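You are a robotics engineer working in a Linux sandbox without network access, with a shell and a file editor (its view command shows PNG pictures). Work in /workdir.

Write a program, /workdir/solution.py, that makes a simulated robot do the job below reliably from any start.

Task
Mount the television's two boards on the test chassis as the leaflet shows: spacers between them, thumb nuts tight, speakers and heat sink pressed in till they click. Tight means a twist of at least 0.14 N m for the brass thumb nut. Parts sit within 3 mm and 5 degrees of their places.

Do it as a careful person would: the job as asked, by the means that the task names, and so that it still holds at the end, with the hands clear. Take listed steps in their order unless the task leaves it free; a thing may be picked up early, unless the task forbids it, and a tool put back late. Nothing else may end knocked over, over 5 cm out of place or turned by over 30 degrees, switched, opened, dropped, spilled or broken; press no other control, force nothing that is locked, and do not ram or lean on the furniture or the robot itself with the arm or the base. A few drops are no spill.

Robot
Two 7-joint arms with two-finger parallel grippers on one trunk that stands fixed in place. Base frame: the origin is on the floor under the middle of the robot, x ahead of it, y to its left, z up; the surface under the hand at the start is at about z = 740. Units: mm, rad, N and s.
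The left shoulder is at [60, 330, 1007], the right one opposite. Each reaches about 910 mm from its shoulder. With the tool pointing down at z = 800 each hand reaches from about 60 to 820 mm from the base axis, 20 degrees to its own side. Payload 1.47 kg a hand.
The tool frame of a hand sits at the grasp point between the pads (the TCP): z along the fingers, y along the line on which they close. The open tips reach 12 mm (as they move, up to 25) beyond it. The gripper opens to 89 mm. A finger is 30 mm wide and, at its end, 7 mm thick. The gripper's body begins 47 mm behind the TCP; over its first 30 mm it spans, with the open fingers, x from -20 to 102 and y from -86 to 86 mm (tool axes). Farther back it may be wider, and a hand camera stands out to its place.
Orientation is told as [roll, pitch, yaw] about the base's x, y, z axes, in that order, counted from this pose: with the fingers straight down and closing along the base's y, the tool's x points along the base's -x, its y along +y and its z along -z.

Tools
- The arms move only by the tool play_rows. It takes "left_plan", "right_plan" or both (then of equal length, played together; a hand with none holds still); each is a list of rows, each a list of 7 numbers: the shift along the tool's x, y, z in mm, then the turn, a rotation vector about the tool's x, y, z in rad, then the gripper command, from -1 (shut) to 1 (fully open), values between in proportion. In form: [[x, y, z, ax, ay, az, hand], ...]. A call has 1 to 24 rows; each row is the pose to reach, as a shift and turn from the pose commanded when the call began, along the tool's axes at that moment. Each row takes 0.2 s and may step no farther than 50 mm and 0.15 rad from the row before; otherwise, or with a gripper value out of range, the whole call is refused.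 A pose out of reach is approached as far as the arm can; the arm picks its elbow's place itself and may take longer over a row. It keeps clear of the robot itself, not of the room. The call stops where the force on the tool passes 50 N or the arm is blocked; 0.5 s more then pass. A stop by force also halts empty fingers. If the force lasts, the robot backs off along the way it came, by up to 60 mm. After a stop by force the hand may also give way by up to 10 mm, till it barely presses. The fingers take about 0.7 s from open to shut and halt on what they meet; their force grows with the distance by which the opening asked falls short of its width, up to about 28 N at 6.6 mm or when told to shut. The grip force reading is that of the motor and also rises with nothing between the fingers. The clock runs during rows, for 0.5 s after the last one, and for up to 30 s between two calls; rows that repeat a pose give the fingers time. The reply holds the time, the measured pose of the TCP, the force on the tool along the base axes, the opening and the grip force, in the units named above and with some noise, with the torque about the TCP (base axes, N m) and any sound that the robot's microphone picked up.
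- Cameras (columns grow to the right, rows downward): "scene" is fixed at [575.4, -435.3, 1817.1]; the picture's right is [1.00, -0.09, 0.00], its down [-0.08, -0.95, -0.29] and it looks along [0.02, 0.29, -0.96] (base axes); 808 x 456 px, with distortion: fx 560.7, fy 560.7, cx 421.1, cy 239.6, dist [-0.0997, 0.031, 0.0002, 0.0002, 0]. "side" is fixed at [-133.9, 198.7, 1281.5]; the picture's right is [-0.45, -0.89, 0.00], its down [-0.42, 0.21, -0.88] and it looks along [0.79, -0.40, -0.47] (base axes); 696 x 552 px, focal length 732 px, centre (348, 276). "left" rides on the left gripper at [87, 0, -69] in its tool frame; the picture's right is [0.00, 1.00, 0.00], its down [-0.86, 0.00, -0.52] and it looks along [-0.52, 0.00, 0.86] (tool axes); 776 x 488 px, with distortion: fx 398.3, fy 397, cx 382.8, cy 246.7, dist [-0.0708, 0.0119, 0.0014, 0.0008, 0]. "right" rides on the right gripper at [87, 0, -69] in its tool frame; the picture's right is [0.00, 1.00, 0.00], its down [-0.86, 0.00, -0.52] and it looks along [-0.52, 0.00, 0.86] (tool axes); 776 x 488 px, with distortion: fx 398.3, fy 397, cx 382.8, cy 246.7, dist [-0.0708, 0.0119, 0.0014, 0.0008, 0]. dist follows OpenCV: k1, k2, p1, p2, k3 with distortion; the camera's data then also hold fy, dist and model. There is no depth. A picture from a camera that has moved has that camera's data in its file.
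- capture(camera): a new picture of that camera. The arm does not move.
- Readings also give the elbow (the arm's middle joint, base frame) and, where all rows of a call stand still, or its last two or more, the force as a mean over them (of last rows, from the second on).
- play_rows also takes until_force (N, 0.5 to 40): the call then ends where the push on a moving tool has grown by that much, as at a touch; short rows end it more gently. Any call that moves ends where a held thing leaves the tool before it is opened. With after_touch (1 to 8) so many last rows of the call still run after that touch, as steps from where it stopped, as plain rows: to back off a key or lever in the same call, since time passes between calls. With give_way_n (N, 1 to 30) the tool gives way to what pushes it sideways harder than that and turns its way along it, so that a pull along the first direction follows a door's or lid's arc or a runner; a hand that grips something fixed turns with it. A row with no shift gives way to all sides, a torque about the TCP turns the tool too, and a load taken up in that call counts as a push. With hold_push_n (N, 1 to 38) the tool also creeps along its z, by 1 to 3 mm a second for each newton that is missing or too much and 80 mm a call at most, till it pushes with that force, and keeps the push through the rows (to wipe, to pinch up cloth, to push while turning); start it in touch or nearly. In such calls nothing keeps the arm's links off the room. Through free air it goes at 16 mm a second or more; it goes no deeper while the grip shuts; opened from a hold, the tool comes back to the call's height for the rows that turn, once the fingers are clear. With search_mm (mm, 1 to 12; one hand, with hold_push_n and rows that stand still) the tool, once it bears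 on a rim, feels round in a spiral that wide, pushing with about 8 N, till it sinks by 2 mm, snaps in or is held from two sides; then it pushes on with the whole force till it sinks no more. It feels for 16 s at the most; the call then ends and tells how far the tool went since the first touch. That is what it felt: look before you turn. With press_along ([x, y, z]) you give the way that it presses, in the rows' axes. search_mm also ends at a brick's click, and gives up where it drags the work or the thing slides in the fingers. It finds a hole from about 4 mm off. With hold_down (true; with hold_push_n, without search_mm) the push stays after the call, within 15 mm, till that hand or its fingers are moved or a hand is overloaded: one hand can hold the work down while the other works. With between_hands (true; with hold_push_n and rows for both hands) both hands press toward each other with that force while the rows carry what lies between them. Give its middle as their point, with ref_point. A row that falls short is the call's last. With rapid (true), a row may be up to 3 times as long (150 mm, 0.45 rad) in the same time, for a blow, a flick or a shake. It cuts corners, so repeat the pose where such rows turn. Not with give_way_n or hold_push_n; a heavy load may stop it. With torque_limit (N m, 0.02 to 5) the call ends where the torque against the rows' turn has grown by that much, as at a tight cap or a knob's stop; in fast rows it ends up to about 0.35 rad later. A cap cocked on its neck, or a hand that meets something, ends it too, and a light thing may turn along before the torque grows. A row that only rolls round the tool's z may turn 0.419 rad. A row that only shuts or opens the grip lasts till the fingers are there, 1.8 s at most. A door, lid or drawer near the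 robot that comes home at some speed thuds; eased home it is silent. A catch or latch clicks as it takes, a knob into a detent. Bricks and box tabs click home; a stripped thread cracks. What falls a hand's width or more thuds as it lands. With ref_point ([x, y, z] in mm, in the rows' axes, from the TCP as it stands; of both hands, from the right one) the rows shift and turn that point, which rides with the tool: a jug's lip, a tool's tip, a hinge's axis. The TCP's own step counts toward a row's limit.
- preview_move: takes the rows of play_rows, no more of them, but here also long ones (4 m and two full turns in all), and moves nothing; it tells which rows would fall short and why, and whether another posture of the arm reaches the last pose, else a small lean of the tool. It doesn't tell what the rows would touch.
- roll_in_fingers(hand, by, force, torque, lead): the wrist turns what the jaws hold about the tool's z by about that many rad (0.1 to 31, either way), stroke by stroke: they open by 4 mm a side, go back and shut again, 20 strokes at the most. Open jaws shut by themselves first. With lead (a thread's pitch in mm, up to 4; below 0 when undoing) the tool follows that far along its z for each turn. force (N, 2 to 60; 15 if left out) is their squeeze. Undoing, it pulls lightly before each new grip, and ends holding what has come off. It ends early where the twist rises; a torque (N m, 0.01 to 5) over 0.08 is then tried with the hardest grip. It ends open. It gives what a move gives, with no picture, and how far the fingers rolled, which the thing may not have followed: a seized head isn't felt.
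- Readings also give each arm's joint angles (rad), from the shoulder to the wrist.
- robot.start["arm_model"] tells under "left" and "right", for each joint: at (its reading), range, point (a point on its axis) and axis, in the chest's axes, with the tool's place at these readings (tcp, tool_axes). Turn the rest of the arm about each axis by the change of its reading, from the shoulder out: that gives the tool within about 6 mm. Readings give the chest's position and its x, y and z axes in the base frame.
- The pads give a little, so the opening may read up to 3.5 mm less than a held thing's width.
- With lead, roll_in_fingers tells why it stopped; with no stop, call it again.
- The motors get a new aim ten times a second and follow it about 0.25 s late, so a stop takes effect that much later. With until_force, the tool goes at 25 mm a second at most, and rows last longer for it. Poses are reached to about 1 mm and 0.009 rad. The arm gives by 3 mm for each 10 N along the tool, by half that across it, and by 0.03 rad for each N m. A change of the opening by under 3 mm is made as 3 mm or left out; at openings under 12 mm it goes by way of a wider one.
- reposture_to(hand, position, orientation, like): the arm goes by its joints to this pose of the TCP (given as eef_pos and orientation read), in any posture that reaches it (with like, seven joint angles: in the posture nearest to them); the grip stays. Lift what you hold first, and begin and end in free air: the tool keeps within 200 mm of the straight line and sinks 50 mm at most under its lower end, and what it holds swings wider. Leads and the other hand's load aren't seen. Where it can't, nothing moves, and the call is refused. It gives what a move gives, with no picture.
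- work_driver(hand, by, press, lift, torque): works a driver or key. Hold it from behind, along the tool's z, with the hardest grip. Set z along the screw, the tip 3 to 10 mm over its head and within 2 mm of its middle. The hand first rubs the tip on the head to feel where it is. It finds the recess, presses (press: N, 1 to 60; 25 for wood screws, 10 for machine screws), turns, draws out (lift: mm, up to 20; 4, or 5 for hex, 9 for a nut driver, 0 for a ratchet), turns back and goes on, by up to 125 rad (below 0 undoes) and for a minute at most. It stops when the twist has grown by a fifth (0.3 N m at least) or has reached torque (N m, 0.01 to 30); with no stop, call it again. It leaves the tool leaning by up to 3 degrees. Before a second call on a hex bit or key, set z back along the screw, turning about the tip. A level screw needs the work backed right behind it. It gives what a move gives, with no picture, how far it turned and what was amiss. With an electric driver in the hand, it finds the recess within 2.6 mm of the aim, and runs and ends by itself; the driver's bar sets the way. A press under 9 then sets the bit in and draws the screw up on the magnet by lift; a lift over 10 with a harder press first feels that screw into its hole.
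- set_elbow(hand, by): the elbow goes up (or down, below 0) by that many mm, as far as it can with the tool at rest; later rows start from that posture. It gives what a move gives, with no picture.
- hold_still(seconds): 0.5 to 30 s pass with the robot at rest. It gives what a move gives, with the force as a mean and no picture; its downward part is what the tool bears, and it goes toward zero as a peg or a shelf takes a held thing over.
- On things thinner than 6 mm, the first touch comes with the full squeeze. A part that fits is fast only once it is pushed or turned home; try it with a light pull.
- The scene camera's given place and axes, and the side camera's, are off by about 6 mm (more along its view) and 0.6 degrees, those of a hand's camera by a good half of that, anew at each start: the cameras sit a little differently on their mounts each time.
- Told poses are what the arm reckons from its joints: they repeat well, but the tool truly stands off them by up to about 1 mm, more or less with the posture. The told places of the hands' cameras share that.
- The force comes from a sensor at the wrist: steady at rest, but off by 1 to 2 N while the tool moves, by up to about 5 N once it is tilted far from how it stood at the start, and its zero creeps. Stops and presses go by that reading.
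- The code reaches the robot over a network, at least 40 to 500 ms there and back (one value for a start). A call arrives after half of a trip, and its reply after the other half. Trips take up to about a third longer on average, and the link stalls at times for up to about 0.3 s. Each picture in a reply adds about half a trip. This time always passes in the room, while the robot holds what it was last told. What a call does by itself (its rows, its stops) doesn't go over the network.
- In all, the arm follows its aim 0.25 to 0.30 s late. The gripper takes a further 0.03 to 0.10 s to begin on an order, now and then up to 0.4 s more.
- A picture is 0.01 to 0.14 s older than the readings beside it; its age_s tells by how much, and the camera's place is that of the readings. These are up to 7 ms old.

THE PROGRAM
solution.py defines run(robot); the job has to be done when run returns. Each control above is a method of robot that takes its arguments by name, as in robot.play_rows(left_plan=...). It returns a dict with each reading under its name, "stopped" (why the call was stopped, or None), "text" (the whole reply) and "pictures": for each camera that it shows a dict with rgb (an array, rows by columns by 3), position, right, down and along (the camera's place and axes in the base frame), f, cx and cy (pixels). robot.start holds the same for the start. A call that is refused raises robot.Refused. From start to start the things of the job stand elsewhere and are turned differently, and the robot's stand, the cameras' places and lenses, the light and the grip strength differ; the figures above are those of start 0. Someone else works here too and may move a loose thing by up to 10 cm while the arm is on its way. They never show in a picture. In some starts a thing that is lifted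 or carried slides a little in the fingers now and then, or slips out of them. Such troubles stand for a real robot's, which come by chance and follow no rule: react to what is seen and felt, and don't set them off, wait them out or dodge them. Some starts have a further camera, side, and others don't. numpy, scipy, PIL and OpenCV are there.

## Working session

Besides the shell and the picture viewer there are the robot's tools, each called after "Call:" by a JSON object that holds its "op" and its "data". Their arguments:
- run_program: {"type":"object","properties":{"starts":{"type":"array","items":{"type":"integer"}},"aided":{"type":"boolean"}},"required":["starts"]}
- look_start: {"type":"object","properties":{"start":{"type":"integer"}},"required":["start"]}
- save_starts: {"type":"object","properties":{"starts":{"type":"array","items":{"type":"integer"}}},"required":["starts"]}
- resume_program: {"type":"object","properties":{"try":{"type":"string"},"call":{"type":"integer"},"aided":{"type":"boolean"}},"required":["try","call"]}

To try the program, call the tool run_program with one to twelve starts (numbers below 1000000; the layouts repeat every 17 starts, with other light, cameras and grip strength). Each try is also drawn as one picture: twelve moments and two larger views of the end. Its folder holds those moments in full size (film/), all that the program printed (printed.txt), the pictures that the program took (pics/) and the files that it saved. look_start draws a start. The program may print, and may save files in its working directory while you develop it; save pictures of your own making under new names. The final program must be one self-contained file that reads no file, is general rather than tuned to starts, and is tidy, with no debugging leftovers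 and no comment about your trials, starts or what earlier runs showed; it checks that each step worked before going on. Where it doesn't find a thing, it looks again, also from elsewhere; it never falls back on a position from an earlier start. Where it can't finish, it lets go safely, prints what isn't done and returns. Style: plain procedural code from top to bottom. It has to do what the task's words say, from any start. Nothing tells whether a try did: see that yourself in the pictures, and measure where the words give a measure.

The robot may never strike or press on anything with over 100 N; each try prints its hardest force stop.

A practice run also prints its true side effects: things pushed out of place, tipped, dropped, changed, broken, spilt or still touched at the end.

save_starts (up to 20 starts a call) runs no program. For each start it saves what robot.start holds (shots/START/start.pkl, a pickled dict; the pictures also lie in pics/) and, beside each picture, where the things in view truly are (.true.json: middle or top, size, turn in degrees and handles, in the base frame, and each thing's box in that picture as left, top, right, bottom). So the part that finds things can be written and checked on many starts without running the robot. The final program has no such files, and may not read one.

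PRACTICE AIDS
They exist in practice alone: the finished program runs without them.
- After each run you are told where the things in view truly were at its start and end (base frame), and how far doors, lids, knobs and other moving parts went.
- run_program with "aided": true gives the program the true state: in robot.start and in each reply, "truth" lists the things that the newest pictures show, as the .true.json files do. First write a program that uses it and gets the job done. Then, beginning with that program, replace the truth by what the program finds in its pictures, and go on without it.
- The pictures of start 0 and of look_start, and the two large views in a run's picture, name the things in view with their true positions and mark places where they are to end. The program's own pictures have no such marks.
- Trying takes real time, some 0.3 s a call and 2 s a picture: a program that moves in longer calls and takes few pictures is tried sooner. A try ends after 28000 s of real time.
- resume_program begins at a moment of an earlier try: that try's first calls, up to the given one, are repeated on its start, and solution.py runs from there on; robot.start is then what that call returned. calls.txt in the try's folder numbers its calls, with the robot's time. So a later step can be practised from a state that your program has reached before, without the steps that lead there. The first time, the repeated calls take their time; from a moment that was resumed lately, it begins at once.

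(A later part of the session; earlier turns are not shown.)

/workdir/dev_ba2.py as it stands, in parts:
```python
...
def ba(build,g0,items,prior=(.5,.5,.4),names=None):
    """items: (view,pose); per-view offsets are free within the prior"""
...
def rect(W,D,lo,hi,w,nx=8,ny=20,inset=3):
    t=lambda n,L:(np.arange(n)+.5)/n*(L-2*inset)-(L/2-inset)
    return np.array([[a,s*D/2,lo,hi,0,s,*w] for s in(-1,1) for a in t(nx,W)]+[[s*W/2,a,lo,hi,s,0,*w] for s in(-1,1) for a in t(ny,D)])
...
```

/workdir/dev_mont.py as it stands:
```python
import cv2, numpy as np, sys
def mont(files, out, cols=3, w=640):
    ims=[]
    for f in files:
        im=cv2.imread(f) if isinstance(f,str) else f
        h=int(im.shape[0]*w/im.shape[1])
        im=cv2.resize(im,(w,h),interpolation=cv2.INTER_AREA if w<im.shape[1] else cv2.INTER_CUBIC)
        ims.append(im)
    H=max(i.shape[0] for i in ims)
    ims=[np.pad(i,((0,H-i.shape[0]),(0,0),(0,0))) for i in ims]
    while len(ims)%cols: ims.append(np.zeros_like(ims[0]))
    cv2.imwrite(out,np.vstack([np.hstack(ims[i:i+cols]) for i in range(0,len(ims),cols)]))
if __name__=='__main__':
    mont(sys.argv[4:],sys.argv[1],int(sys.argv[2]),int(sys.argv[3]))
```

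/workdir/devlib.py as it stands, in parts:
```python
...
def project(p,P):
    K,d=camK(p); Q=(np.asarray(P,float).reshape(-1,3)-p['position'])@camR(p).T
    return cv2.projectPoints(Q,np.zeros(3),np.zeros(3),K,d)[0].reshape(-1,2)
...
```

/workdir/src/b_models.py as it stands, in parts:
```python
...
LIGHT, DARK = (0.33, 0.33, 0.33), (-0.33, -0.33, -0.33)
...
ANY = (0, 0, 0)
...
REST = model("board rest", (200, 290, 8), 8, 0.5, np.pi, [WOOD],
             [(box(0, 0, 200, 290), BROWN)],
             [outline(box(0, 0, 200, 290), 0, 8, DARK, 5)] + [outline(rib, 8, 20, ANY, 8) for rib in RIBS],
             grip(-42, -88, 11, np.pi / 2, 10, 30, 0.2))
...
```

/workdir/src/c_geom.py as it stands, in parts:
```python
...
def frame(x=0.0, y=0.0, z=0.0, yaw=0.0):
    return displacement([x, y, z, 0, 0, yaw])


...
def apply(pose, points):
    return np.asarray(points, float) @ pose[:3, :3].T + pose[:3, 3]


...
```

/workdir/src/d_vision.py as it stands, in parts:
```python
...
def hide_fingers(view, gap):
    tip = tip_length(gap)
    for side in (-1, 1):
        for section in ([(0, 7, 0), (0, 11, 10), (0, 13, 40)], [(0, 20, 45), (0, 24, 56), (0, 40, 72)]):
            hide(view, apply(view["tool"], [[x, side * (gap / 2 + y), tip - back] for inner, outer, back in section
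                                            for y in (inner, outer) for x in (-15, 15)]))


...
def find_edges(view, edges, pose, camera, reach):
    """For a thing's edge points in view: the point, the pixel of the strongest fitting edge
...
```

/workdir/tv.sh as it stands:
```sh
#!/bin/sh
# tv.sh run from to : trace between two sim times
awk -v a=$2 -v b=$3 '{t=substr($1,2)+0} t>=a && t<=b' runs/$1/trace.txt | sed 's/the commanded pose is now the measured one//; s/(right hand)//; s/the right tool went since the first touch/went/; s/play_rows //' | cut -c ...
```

```bash
cd /workdir; ./tv.sh 022_start1 37 318 200 | grep -v "^.*    fit\|match_draw" | grep -v "measure view.*speaker" | cut -c1-190; cat > dev_geo.py <<'EOF'
import pickle,glob,sys,time
exec(''.join(open(f).read() for f in sorted(glob.glob('/workdir/src/[a-z]_*.py'))))
import devlib
from dev_mont import mont
np.set_printoptions(precision=2,suppress=True,linewidth=200)
def load(run):
    L=pickle.load(open(f'/workdir/runs/{run}/log.pkl','rb'))
    class Lazy:
        def __len__(s): return len(L)
        def __getitem__(s,i):
            v=dict(L[i]); v['rgb']=(cv2.imdecode(v['rgb'],1) if v['rgb'].ndim<3 else v['rgb']).astype(np.float32)
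            v['usable']=np.ones(v['rgb'].shape[:2],np.float32); hide_fingers(v,v['gap']); return v
    return Lazy()
def P(x,y,z,d=0): return frame(x,y,z,np.radians(d))
def overlay(v,edges=None,pose=None,cam=None,reach=2):
    im=v['rgb'][...,::-1].copy()
    if edges is not None: im[v['usable']<1]=im[v['usable']<1]*0.7+[60,0,0]
    im=np.clip(im,0,255).astype(np.uint8)
    if edges is not None:
        pts,px,ac,f=find_edges(v,edges,pose,v['camera'] if cam is None else cam,reach)
        pp=project(v,apply(pose,pts),cam)
        for a,b,ok in zip(pp,px,f):
            cv2.circle(im,tuple((a*16).astype(int)),16,(0,255,0) if ok and np.linalg.norm(a-b)<1.3 else (0,0,255),-1,cv2.LINE_AA,4)
    cv2.putText(im,str(v.get('n','')),(5,20),0,.6,(0,255,255),2)
    return im
if __name__=='__main__':
    L=load(sys.argv[1]); ids=[int(a) for a in sys.argv[2:]]
    mont([overlay(L[i]) for i in ids],'/workdir/v/a.png',2 if len(ids)<5 else 3,776 if len(ids)<5 else 600)
EOF
python3 - <<'EOF'
from dev_geo import *
A,B=load('022_start1'),load('022_start3')
mont([overlay(A[73]),overlay(A[74]),overlay(B[65],REST['edges'],P(810.5,-270.6,739.6,-43.1)),overlay(B[68],REST['edges'],P(809.8,-270.4,739.4,-43.1))],'v/a.png',2,776)
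EOF
```

```text
[37.5 50]   measure view5 parts board <432.4 114.5 740.3 -47.5d> -> <432.9 113.2 739.1 -47.5d>
[37.5 50]   find  parts board [<476.7 173.0 740.3 -39.7d>] -> <432.9 113.2 739.1 -47.5d>
[37.5 50] mount  speaker [<484.5 160.5 748.3 -47.5d>] [-122 0 9] 15 10 press_in ...
[37.5 50] take_hold  speaker [<484.5 160.5 748.3 -47.5d>] <582.9 84.9 749.3 -39.7d> ...
[37.5 50] find  speaker [<484.5 160.5 748.3 -47.5d>] ...
[40.0 57]   find  speaker [<484.5 160.5 748.3 -47.5d>] -> <469.8 194.7 748.3 -47.5d>
[48.7 65]       cmd {'until_force': 6} [465.9, 191.5, 782.3] [-0.4, 0.1, -0.7] 45.5 []
[49.9 69]   take_hold  speaker [<484.5 160.5 748.3 -47.5d>] <582.9 84.9 749.3 -39.7d> -> <-3.3 0.2 34.2 90.3d>
[51.5 71] set_in  speaker <-3.3 0.2 34.2 90.3d> [-122 0 10] 15 ...
[54.7 77]   seen_in_hand  view9 speaker <-3.3 0.2 34.2 90.3d> -> <-3.1 0.1 34.1 90.3d>
[54.7 78]   measure view9 chassis <676.8 6.9 740.3 -39.7d> -> <676.1 6.4 740.3 -39.7d>
[59.4 85]       cmd {'until_force': 5} [580.0, 81.6, 792.8] [-0.1, 0.3, -1.2] 34.0 []
[61.4 87]       cmd {'until_force': 3} [580.2, 81.8, 789.8] [-0.4, -0.1, -0.6] 34.0 ['stopped in row 7 : TOUCH']
[61.4 87]   lower  <-3.1 0.1 34.1 90.3d> 15 -> True
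[68.6 98]       cmd {'hold_push_n': 5, 'search_mm': 4} [577.8, 79.5, 784.9] [-0.5, -0.6, 0.4] 34.0 ['went: [-1.9, -1.9, 0.1]', 'stopped in row 3 : it sank and bears again, or is held from tw
[68.6 98]   set_in  speaker <-3.3 0.2 34.2 90.3d> [-122 0 10] 15 -> True
[71.2 102] press_in  speaker [-122 0 9] ...
[71.2 104]   measure view10 chassis <676.1 6.4 740.3 -39.7d> -> <675.5 5.7 740.3 -39.2d>
[79.3 111]       cmd {'until_force': 4} [581.5, 82.6, 797.8] [-0.3, -0.3, 0.7] 21.1 ['stopped in row 12 : TOUCH']
[80.7 113]       cmd {} [581.6, 82.7, 797.7] [-1.3, -2.2, 6.9] 21.1 []
[81.9 115]       cmd {} [581.8, 82.8, 797.5] [-4.0, -4.2, 12.2] 21.1 []
[83.3 117]       cmd {} [581.9, 82.8, 797.4] [-6.9, -7.1, 18.3] 21.5 []
[85.2 119]       cmd {} [583.4, 81.7, 796.2] [-8.6, -10.5, 25.1] 19.2 ['heard: snap']
[88.4 123]   press_in  speaker [-122 0 9] -> True
[88.4 125]   measure view11 chassis <675.5 5.7 740.3 -39.2d> -> <675.3 5.6 740.3 -39.2d>
[88.4 126]   sits  speaker [-122 0 9] -> True
[88.4 126]   mount  speaker [<484.5 160.5 748.3 -47.5d>] [-122 0 9] 15 10 press_in -> None
[88.4 126] mount  speaker [<484.5 160.5 748.3 -47.5d>] [122 0 9] 15 10 press_in ...
[88.4 126] take_hold  speaker [<484.5 160.5 748.3 -47.5d>] <769.9 -71.4 749.3 -39.2d> ...
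[90.7 127] find  speaker [<484.5 160.5 748.3 -47.5d>] ...
[92.4 133]   find  speaker [<484.5 160.5 748.3 -47.5d>] -> <516.8 143.4 748.3 -47.5d>
[100.5 142]       cmd {'until_force': 6} [512.4, 139.2, 782.9] [-0.3, 0.4, -0.5] 45.1 []
[102.0 146]   take_hold  speaker [<484.5 160.5 748.3 -47.5d>] <769.9 -71.4 749.3 -39.2d> -> <-3.8 0.2 34.9 90.4d>
[103.7 149] set_in  speaker <-3.8 0.2 34.9 90.4d> [122 0 10] 15 ...
[108.5 158]   seen_in_hand  view15 speaker <-3.8 0.2 34.9 90.4d> -> <-3.4 0.2 34.6 90.3d>
[108.5 159]   measure view15 chassis <675.3 5.6 740.3 -39.2d> -> <675.7 6.8 740.3 -39.1d>
[113.8 167]       cmd {'until_force': 5} [766.9, -73.8, 793.3] [0.0, 0.2, -1.3] 34.0 []
[116.4 170]       cmd {'until_force': 3} [766.9, -74.8, 785.9] [0.2, 0.3, -1.7] 34.0 []
[116.4 170]   lower  <-3.4 0.2 34.6 90.3d> 15 -> False
[118.2 173]       cmd {'until_force': 3} [767.5, -74.6, 785.4] [0.0, 0.3, 0.1] 34.0 ['stopped in row 6 : TOUCH']
[118.2 173]   lower  <-3.4 0.2 34.6 90.3d> 10 -> True
[118.2 173]   set_in  speaker <-3.8 0.2 34.9 90.4d> [122 0 10] 15 -> True
[120.6 176] press_in  speaker [122 0 9] ...
[120.6 178]   measure view16 chassis <675.7 6.8 740.3 -39.1d> -> <676.1 6.9 740.3 -39.2d>
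[127.8 185]       cmd {'until_force': 4} [775.2, -64.8, 800.9] [-0.9, 0.4, 0.1] 21.1 ['stopped in row 12 : TOUCH']
[130.4 188]       cmd {} [775.5, -64.5, 800.7] [-3.9, -0.8, 9.1] 21.1 []
[131.8 190]       cmd {} [775.8, -64.3, 800.6] [-7.0, -2.5, 13.9] 21.5 []
[133.7 194]       cmd {} [777.5, -65.4, 799.5] [-5.2, -2.7, 17.5] 21.5 ['heard: snap']
[137.5 197]   press_in  speaker [122 0 9] -> True
[137.5 199]   measure view17 chassis <676.1 6.9 740.3 -39.2d> -> <676.0 6.9 740.3 -39.1d>
[137.5 199]   sits  speaker [122 0 9] -> True
[137.5 199]   mount  speaker [<484.5 160.5 748.3 -47.5d>] [122 0 9] 15 10 press_in -> None
[137.5 199] find  supply board [<868.6 -247.2 760.3 -39.7d>] ...
[140.5 206]   measure view18 supply board <794.8 -323.7 760.3 -43.7d> -> <794.4 -323.9 761.1 -43.3d>
[140.5 206]   find  supply board [<868.6 -247.2 760.3 -39.7d>] -> <794.4 -323.9 761.1 -43.3d>
[140.5 206] mount  supply board [<794.4 -323.9 761.1 -43.3d>] [0 0 17] 62 ...
[140.5 206] take_hold  supply board [<794.4 -323.9 761.1 -43.3d>] <676.0 6.9 757.3 -39.1d> ...
[144.2 209] find  supply board [<794.4 -323.9 761.1 -43.3d>] ...
[146.2 214]   measure view19 supply board <794.4 -323.9 761.1 -43.3d> -> <794.3 -324.4 760.4 -43.3d>
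[146.2 214]   find  supply board [<794.4 -323.9 761.1 -43.3d>] -> <794.3 -324.4 760.4 -43.3d>
[152.8 222]   measure view20 supply board <794.3 -324.4 760.4 -43.3d> -> <794.2 -324.1 760.6 -43.3d>
[156.1 224]       cmd {'until_force': 6} [787.9, -331.3, 794.6] [-0.8, 0.6, -1.3] 25.9 []
[157.1 227]   measure view21 supply board <794.2 -324.1 760.6 -43.3d> -> <794.2 -324.1 760.6 -43.3d>
[157.1 227]   take_hold  supply board [<794.4 -323.9 761.1 -43.3d>] <676.0 6.9 757.3 -39.1d> -> <-5.3 0.2 34.6 90.3d>
[159.0 229] set_in  supply board <-5.3 0.2 34.6 90.3d> [0 0 17] 62 ...
[164.1 238]   seen_in_hand  view22 supply board <-5.3 0.2 34.6 90.3d> -> <-5.6 0.1 34.9 90.3d>
[164.1 239]   measure view22 chassis <676.0 6.9 740.3 -39.1d> -> <676.0 6.9 740.3 -39.2d>
[167.7 243]       cmd {'until_force': 5} [670.7, 0.4, 839.6] [-0.5, 0.3, -2.9] 14.8 []
[169.8 245]       cmd {'until_force': 3} [670.6, 0.0, 836.1] [-1.3, -0.4, -1.6] 14.8 ['stopped in row 7 : TOUCH']
[169.8 245]   lower  <-5.6 0.1 34.9 90.3d> 62 -> True
[172.8 251]       cmd {'hold_push_n': 5, 'search_mm': 4} [670.3, 0.1, 821.8] [-0.8, -0.3, -2.4] 14.8 ['went: [-0.1, 0.1, -14.0]', 'stopped in row 3 : it sank and bears again, or is held from
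[192.2 287]       cmd {'hold_push_n': 5, 'search_mm': 4} [667.7, -2.5, 790.4] [1.9, -0.6, 1.3] 15.2 ['went: [-2.9, -2.2, -0.8]']
[192.2 287]   set_in  supply board <-5.3 0.2 34.6 90.3d> [0 0 17] 62 -> True
[195.8 296]   measure view23 chassis <676.0 6.9 740.3 -39.2d> -> <673.7 4.9 740.3 -39.3d>
[195.8 296]   measure view23 supply board <673.7 4.9 757.3 -39.3d> -> <673.5 5.1 757.3 -39.8d>
[195.8 296]   sits  supply board [0 0 17] -> True
[195.8 296]   mount  supply board [<794.4 -323.9 761.1 -43.3d>] [0 0 17] 62 -> None
[195.8 296] slide  chassis <673.7 4.9 740.3 -39.3d> <618.5 -45.8 740.3 -39.3d> ...
[195.8 296] take_hold  chassis [<673.7 4.9 740.3 -39.3d>] <618.5 -45.8 740.3 -39.3d> ...
[195.8 296] find  chassis [<673.7 4.9 740.3 -39.3d>] ...
[200.8 307]   measure view24 chassis <673.7 4.9 740.3 -39.3d> -> <674.1 4.8 740.1 -39.3d>
[200.8 307]   find  chassis [<673.7 4.9 740.3 -39.3d>] -> <674.1 4.8 740.1 -39.3d>
[209.7 318]   measure view25 chassis <674.1 4.8 740.1 -39.3d> -> <673.4 4.6 740.5 -39.4d>
[214.5 322]       cmd {'until_force': 6} [667.7, -2.7, 791.5] [-0.8, 0.6, -0.8] 25.5 []
[215.7 326]   measure view26 chassis <673.4 4.6 740.5 -39.4d> -> <673.5 4.7 740.5 -39.4d>
[215.7 326]   take_hold  chassis [<673.7 4.9 740.3 -39.3d>] <618.5 -45.8 740.3 -39.3d> -> <-12.5 0.4 50.3 89.9d>
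[220.9 335]       cmd {'until_force': 25} [615.9, -47.7, 794.9] [5.6, 6.6, -0.2] 14.8 []
[224.6 343]   measure view27 chassis <622.3 -40.8 743.9 -39.3d> -> None
[224.6 343] find  chassis [<622.3 -40.8 743.9 -39.3d>] ...
[227.7 349]   measure view28 chassis <623.6 -39.3 743.9 -39.3d> -> <623.9 -38.9 740.1 -39.6d>
[227.7 349]   find  chassis [<622.3 -40.8 743.9 -39.3d>] -> <623.9 -38.9 740.1 -39.6d>
[227.7 349] take_hold  chassis [<623.9 -38.9 740.1 -39.6d>] <618.5 -45.8 740.3 -39.3d> ...
[227.7 349] find  chassis [<623.9 -38.9 740.1 -39.6d>] ...
[231.8 357]   measure view29 chassis <623.9 -38.9 740.1 -39.6d> -> <624.2 -38.7 740.2 -39.6d>
[231.8 357]   find  chassis [<623.9 -38.9 740.1 -39.6d>] -> <624.2 -38.7 740.2 -39.6d>
[238.4 365]   measure view30 chassis <624.2 -38.7 740.2 -39.6d> -> <623.6 -38.5 740.5 -39.6d>
[242.7 369]       cmd {'until_force': 6} [617.1, -46.5, 790.8] [-0.3, 0.4, -0.4] 25.5 []
[243.7 373]   measure view31 chassis <623.6 -38.5 740.5 -39.6d> -> None
[248.4 378] find  chassis [<624.2 -38.7 740.2 -39.6d> <623.9 -38.9 740.1 -39.6d>] ...
[250.1 385]   measure view32 chassis <624.2 -38.7 740.2 -39.6d> -> <623.8 -38.8 740.3 -39.6d>
[250.1 385]   find  chassis [<624.2 -38.7 740.2 -39.6d> <623.9 -38.9 740.1 -39.6d>] -> <623.8 -38.8 740.3 -39.6d>
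[256.2 394]   measure view33 chassis <623.8 -38.8 740.3 -39.6d> -> <623.3 -38.3 740.5 -39.7d>
[260.9 397]       cmd {'until_force': 6} [617.2, -45.9, 790.8] [-0.1, 0.2, -0.5] 25.5 []
[262.7 402]   measure view34 chassis <623.3 -38.3 740.5 -39.7d> -> None
[266.6 407] find  chassis [<623.8 -38.8 740.3 -39.6d> <624.2 -38.7 740.2 -39.6d> <623.9 -38.9 740.1 -39.6d>] ...
[269.0 415]   measure view35 chassis <623.8 -38.8 740.3 -39.6d> -> <623.9 -38.8 740.2 -39.7d>
[269.0 415]   find  chassis [<623.8 -38.8 740.3 -39.6d> <624.2 -38.7 740.2 -39.6d> <623.9 -38.9 740.1 -39.6d>] -> <623.9 -38.8 740.2 -39.7d>
[276.1 424]   measure view36 chassis <623.9 -38.8 740.2 -39.7d> -> <623.3 -38.5 740.5 -39.7d>
[280.8 428]       cmd {'until_force': 6} [616.7, -46.1, 791.1] [-0.5, 0.7, -1.2] 25.5 []
[281.8 433]   measure view37 chassis <623.3 -38.5 740.5 -39.7d> -> None
[285.6 437] find  chassis [<623.9 -38.8 740.2 -39.7d> <623.8 -38.8 740.3 -39.6d> <624.2 -38.7 740.2 -39.6d> <623.9 -38.9 740.1 -39.6d>] ...
[287.3 443]   measure view38 chassis <623.9 -38.8 740.2 -39.7d> -> <623.7 -38.8 740.0 -39.7d>
[287.3 443]   find  chassis [<623.9 -38.8 740.2 -39.7d> <623.8 -38.8 740.3 -39.6d> <624.2 -38.7 740.2 -39.6d> <623.9 -38.9 740.1 -39.6d>] -> <623.7 -38.8 740.0 -39.7d>
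[293.4 451]   measure view39 chassis <623.7 -38.8 740.0 -39.7d> -> <623.4 -38.3 741.1 -39.7d>
[297.6 455]       cmd {'until_force': 6} [616.5, -45.4, 791.5] [-0.5, 0.1, -0.4] 25.5 []
[298.6 459]   measure view40 chassis <623.4 -38.3 741.1 -39.7d> -> <623.2 -37.7 741.1 -39.6d>
[298.6 459]   take_hold  chassis [<623.9 -38.9 740.1 -39.6d>] <618.5 -45.8 740.3 -39.3d> -> <-10.8 0.0 50.3 89.7d>
[301.0 463]       cmd {'until_force': 25} [614.5, -48.6, 793.4] [4.3, 4.7, -1.1] 14.8 []
[304.8 470]   measure view41 chassis <620.5 -41.0 742.9 -39.2d> -> None
[304.8 470] find  chassis [<620.5 -41.0 742.9 -39.2d>] ...
[308.7 478]   measure view42 chassis <621.8 -39.5 743.0 -39.2d> -> <622.1 -40.4 740.4 -39.6d>
[308.7 478]   find  chassis [<620.5 -41.0 742.9 -39.2d>] -> <622.1 -40.4 740.4 -39.6d>
[308.7 478]   slide  chassis <673.7 4.9 740.3 -39.3d> <618.5 -45.8 740.3 -39.3d> -> <622.1 -40.4 740.4 -39.6d>
[308.7 478] find  chassis [<622.1 -40.4 740.4 -39.6d>] ...
[314.3 488]   measure view43 chassis <622.1 -40.4 740.4 -39.6d> -> <622.1 -40.2 740.5 -39.6d>
[314.3 488]   find  chassis [<622.1 -40.4 740.4 -39.6d>] -> <622.1 -40.2 740.5 -39.6d>
[314.3 488] mount  spacer [<403.4 86.1 748.3 -47.5d>] [-72 -47 19] 62 ...
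[314.3 488] take_hold  spacer [<403.4 86.1 748.3 -47.5d>] <536.7 -30.5 759.3 -39.6d> ...
```

View /workdir/v/a.png

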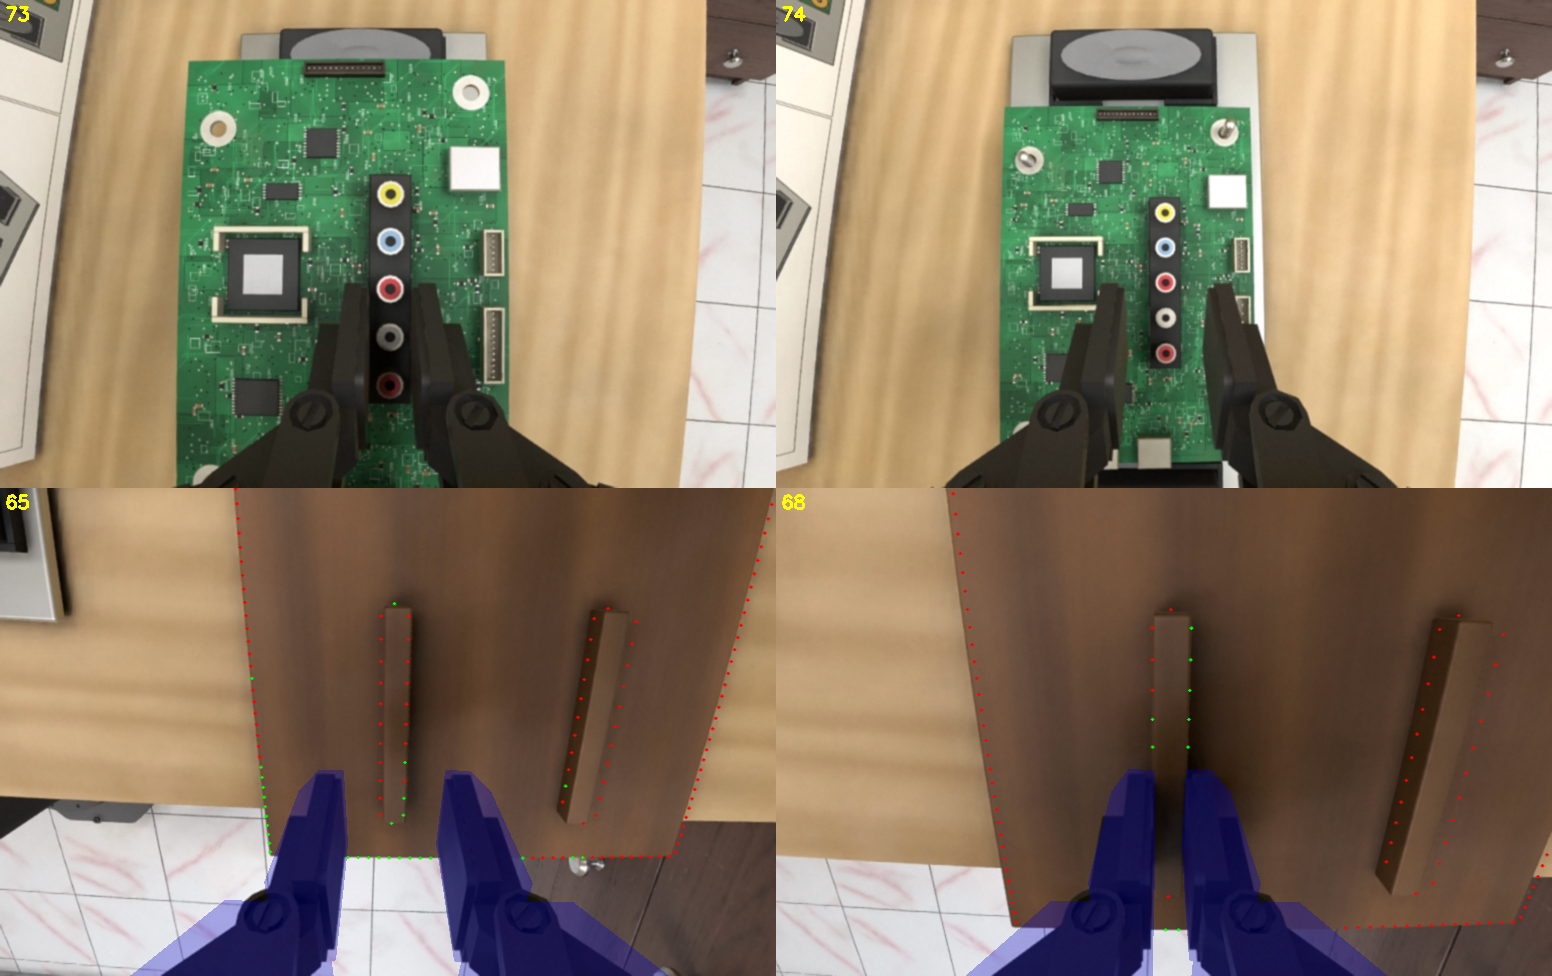

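```bash
cd /workdir; python3 - <<'EOF'
from dev_geo import *
import dev_ba2
B=load('022_start3')
items=[(B[i],P(809.8,-270,740,-43.1)) for i in (64,65,66,67,68,69)]
def build(g):
    W,D,top,rx,ry,rw,rl,rt=g
    E=[dev_ba2.rect(W,D,0,top,DARK,20,30)]
    for sx in (-1,1):
        for sy in (-1,1):
            e=dev_ba2.rect(rw,rl,rt,rt,ANY,2,8); e[:,0]+=sx*rx; e[:,1]+=sy*ry; E.append(e)
    return np.vstack(E)
x=dev_ba2.ba(build,[199,289,8,41,73,10,90,20],items,prior=(1,1,.5),names='W D top rx ry rw rl rt'.split())
E=build(x[:8])
mont([overlay(items[i][0],E,items[i][1]@frame(*x[8+4*i:12+4*i])) for i in (0,1)],'v/a.png',2,776)
EOF
```

```text
{'W': np.float64(200.34), 'D': np.float64(290.14), 'top': np.float64(7.15), 'rx': np.float64(40.04), 'ry': np.float64(73.23), 'rw': np.float64(9.23), 'rl': np.float64(89.01), 'rt': np.float64(19.17)} 0.155
[[ 0.88  0.33  0.67  0.45 -0.   -1.84]
 [-0.13 -0.45  0.09 -0.64  0.01  0.33]
 [ 0.05 -0.16 -0.27  0.12 -0.    0.2 ]
 [ 0.   -0.    0.   -0.    1.57  0.  ]]
```

View /workdir/v/a.png

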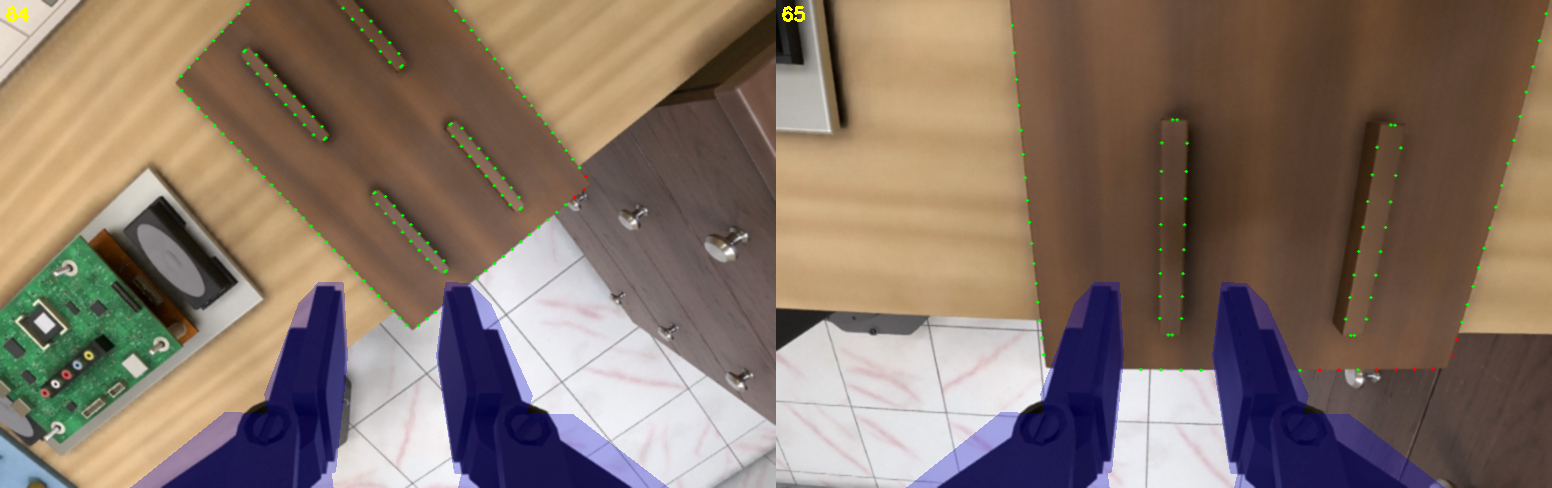

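```bash
cd /workdir && cat build.sh && wc -l src/*.py && cat src/a_head.py src/b_models.py src/c_geom.py
```

```text
#!/bin/sh
cat src/[a-z]_*.py "$@" > solution.py && (cd /tmp && python3 -c "import runpy; runpy.run_path('/workdir/solution.py'); print('built')")
   11 src/a_head.py
  133 src/b_models.py
   41 src/c_geom.py
  210 src/d_vision.py
  162 src/e_motion.py
   80 src/f_find.py
  197 src/g_handle.py
  126 src/h_job.py
  960 total
"""Mount the television's two boards on the test chassis, in the order of the leaflet.

Lengths are in mm, angles in rad. A pose is a 4 x 4 matrix in the base frame. A thing's own
frame has its origin in the middle of its underside; on the chassis, the boards and their rest,
x runs along the chassis and y toward the two studs that stand closer together.
"""
import cv2
import numpy as np
from scipy.optimize import least_squares
from scipy.spatial.transform import Rotation

# ---------------------------------------------------------------- what the things look like

WOOD, BLUE, BROWN = (190, 155, 110), (120, 155, 185), (105, 72, 50)
STEEL, BLACK, GREY, WHITE = (190, 190, 185), (38, 38, 38), (120, 120, 120), (232, 228, 218)
ORANGE, GREEN, BRASS, YELLOW = (205, 110, 30), (45, 125, 70), (205, 160, 55), (220, 180, 50)

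# Weights of red, green and blue that make the inside of an outline brighter than the outside.
LIGHT, DARK = (0.33, 0.33, 0.33), (-0.33, -0.33, -0.33)
REDDER, BLUER, GREENER = (1, 0, 0), (0, 0, 1), (-1, 1, 0)
COOLER, WARMER = (-0.8, 0, 1), (0.8, 0, -1)
ANY = (0, 0, 0)

STUDS = [(-72, -47), (-72, 47), (58, 47), (72, -47)]
SEATS = [(-122, 0), (122, 0)]
CHIP = (4, 28)

# Heights above the chassis's underside, and that of the boards above their rest's.
PLATE, CLIP_RIM, COLLAR, SPACER_FOOT, SPACER_TOP, STUD_TIP = 9, 15, 17, 19, 45, 62
NUT_FOOT, THREAD_TOP, CHIP_TOP, BRACKET_RIM = 47, 52, 49, 53
RIB_TOP = 20


def box(x, y, width, depth):
    return np.array([[-1, -1], [1, -1], [1, 1], [-1, 1]]) * [width / 2, depth / 2] + [x, y]


def oval(x, y, width, depth=None, corners=32):
    angles = np.arange(corners) * 2 * np.pi / corners
    return np.c_[x + width / 2 * np.cos(angles), y + (depth or width) / 2 * np.sin(angles)]


def outline(corners, low, high, weights, step=4.0):
    """Edge points of an upright prism: rows of x, y, low z, high z, outward normal, weights."""
    rows = []
    for a, b in zip(corners, np.roll(corners, -1, axis=0)):
        length = np.linalg.norm(b - a)
        count = max(1, int(length / step))
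        normal = np.array([b[1] - a[1], a[0] - b[0]]) / length
        rows += [[*(a + (b - a) * (i + 0.5) / count), low, high, *normal, *weights]
                 for i in range(count)]
    return np.array(rows)


def clip_corners(x, way):
    half = np.array([[20.5, 18.4], [20.5, 48.6], [-20.5, 48.6], [-20.5, 18.4],
                     [-18, 18.4], [-18, 46], [18, 46], [18, 18.4]])
    return half * way + [x, 0]


def grip(x, y, low, side, width, opening, tilt=0.0):
    """Where a thing is gripped: the place, the height of the fingertips above its underside, the
    bearing of the hand's camera, its width there, the opening to come with and the least tilt."""
    return dict(x=x, y=y, low=low, side=side, width=width, opening=opening, tilt=tilt)


def model(name, size, level, scale, turn, ground, paint, edges, hold=None):
    """A thing: its size, the height and pixels per mm of its drawing, the turn after which it
    looks the same (0 if it is round), what it lies on, its drawing, its edges and its grip."""
    return dict(name=name, size=np.array(size, float), level=level, scale=scale, turn=turn,
                ground=ground, paint=paint, edges=np.vstack(edges), grip=hold, parts=[])


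def is_large(thing):
    return thing["size"][0] > 100


def with_part(base, part, seat):
    """The model of a thing that bears another at a seat (x, y, z)."""
    covered = np.all(np.abs(base["edges"][:, :2] - seat[:2]) < part["size"][:2] / 2 + 4, axis=1)
    edges = part["edges"] + np.r_[seat, seat[2], np.zeros(5)]
    paint = [(corners + seat[:2], colour) for corners, colour in part["paint"]]
    whole = dict(base, edges=np.vstack([base["edges"][~covered], edges]), paint=base["paint"] + paint,
                 parts=base["parts"] + [(part, seat)])
    if is_large(part):
        whole.update(level=seat[2] + part["level"], turn=part["turn"])
    return whole


def by_its_board(chassis):
    """The chassis, to be gripped by the board that lies uppermost on it."""
    board, seat = [(part, seat) for part, seat in chassis["parts"] if is_large(part)][-1]
    return dict(chassis, grip=dict(board["grip"], low=seat[2] + board["grip"]["low"]))


CLIPS = [clip_corners(x, way) for x, _ in SEATS for way in (1, -1)]
CHASSIS = model("chassis", (300, 150, PLATE), PLATE, 0.5, np.pi, [WOOD],
                [(box(0, 0, 300, 150), STEEL)] + [(clip, BLACK) for clip in CLIPS],
                [outline(box(0, 0, 298, 148), 8.7, 8.7, COOLER, 5)]
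                + [outline(clip, 9.4, 14.9, DARK, 3) for clip in CLIPS])

RINGS = [(oval(x, y, 14), WHITE) for x, y in STUDS] + [(oval(x, y, 6), BLACK) for x, y in STUDS]
RING_EDGES = [outline(oval(x, y, 14), 2, 2, BLUER) for x, y in STUDS]
SUPPLY = model("supply board", (170, 120, 2), 4, 0.5, 2 * np.pi, [BROWN],
               [(box(0, 0, 170, 120), ORANGE), (box(0, 0, 15, 90), WHITE),
                (box(-46, 2, 28, 26), YELLOW), (oval(46, 6, 21), GREY)] + RINGS,
               RING_EDGES + [outline(box(0, 0, 170, 120), 2, 2, WARMER, 8)],
               grip(0, 0, 5, np.pi / 2, 15, 25, 0.4))
SIGNAL = model("signal board", (170, 120, 2), 4, 0.5, 2 * np.pi, [BROWN],
               [(box(0, 0, 170, 120), GREEN), (box(0, -16, 74, 14), BLACK),
                (box(*CHIP, 30, 30), BLACK), (box(*CHIP, 14, 14), STEEL),
                (box(-78, 14, 14, 15), WHITE), (box(-78, -10, 14, 15), WHITE),
                (box(42, -45, 16, 18), STEEL)] + RINGS,
               RING_EDGES + [outline(box(0, 0, 170, 120), 2, 2, GREENER, 8)],
               grip(-10, -16, 5, 0, 14, 25, 0.4))
RIBS = [box(x, y, 10, 90) for x in (-42, 42) for y in (-73, 73)]
REST = model("board rest", (200, 290, 8), 8, 0.5, np.pi, [WOOD],
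             [(box(0, 0, 200, 290), BROWN)],
             [outline(box(0, 0, 200, 290), 0, 8, DARK, 5)] + [outline(rib, 8, 20, ANY, 8) for rib in RIBS],
             grip(-42, -88, 11, np.pi / 2, 10, 30, 0.2))
PARTS_BOARD = model("parts board", (140, 270, 8), 8, 0.3, np.pi, [WOOD],
                    [(box(0, 0, 140, 270), BLUE)],
                    [outline(box(0, 0, 140, 270), 0, 8, COOLER, 5)])

SPEAKER = model("speaker", (34, 90, 22), 22, 1.0, np.pi, [BLUE, WOOD],
                [(box(0, 0, 34, 90), BLACK), (oval(0, 0, 29, 76), GREY)],
                [outline(oval(0, 0, 29.2, 75.5, 64), 22.9, 22.9, LIGHT),
                 outline(box(0, 0, 33.3, 89.2), 1.8, 20.5, DARK)],
                grip(0, 0, 7, np.pi / 2, 34, 46, 0.2))
SPACER = model("spacer", (13, 13, 26), 26, 2.0, 0, [BLUE, WOOD],
               [(oval(0, 0, 13), WHITE), (oval(0, 0, 6), BLACK)],
               [outline(oval(0, 0, 13.3), 26, 26, LIGHT), outline(oval(0, 0, 6, corners=20), 26, 26, DARK)],
               grip(0, 0, 11, np.pi / 2, 13, 24))
NUT = model("thumb nut", (20, 20, 13), 13, 1.5, 0, [BLUE, WOOD],
            [(oval(0, 0, 20), BRASS), (oval(0, 0, 5.4), BLACK)],
            [outline(oval(0, 0, 20), 13, 13, ANY), outline(oval(0, 0, 20), 3, 13, ANY),
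             outline(oval(0, 0, 5.4, corners=20), 13, 13, DARK)],
            grip(0, 0, 3.5, np.pi / 2, 20, 30))
FINS = [box(x, 0, 1.9, 28) for x in np.linspace(-13.05, 13.05, 7)]
HEAT_SINK = model("heat sink", (28, 28, 16), 16, 2.0, np.pi, [BLUE, WOOD],
                  [(box(0, 0, 28, 28), (70, 70, 68))] + [(fin, STEEL) for fin in FINS],
                  [outline(fin, 16, 16, REDDER, 5) for fin in FINS],
                  grip(0, 0, 6, np.pi / 2, 28, 38))

# ---------------------------------------------------------------- geometry

def frame(x=0.0, y=0.0, z=0.0, yaw=0.0):
    return displacement([x, y, z, 0, 0, yaw])


def displacement(six):
    """The pose of a shift and a rotation vector."""
    pose = np.eye(4)
    pose[:3, 3] = six[:3]
    pose[:3, :3] = Rotation.from_rotvec(six[3:]).as_matrix()
    return pose


def difference(a, b):
    """Shift and rotation vector from pose a to pose b, in the axes of a."""
    step = np.linalg.inv(a) @ b
    return np.r_[step[:3, 3], Rotation.from_matrix(step[:3, :3]).as_rotvec()]


def apply(pose, points):
    return np.asarray(points, float) @ pose[:3, :3].T + pose[:3, 3]


def yaw_of(pose):
    return np.arctan2(pose[1, 0], pose[0, 0])


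def wrap(angle):
    return (angle + np.pi) % (2 * np.pi) - np.pi


def raised(pose, by):
    return frame(z=by) @ pose


def apart(a, b):
    """Level distance between two poses."""
    return np.linalg.norm(a[:2, 3] - b[:2, 3])
```

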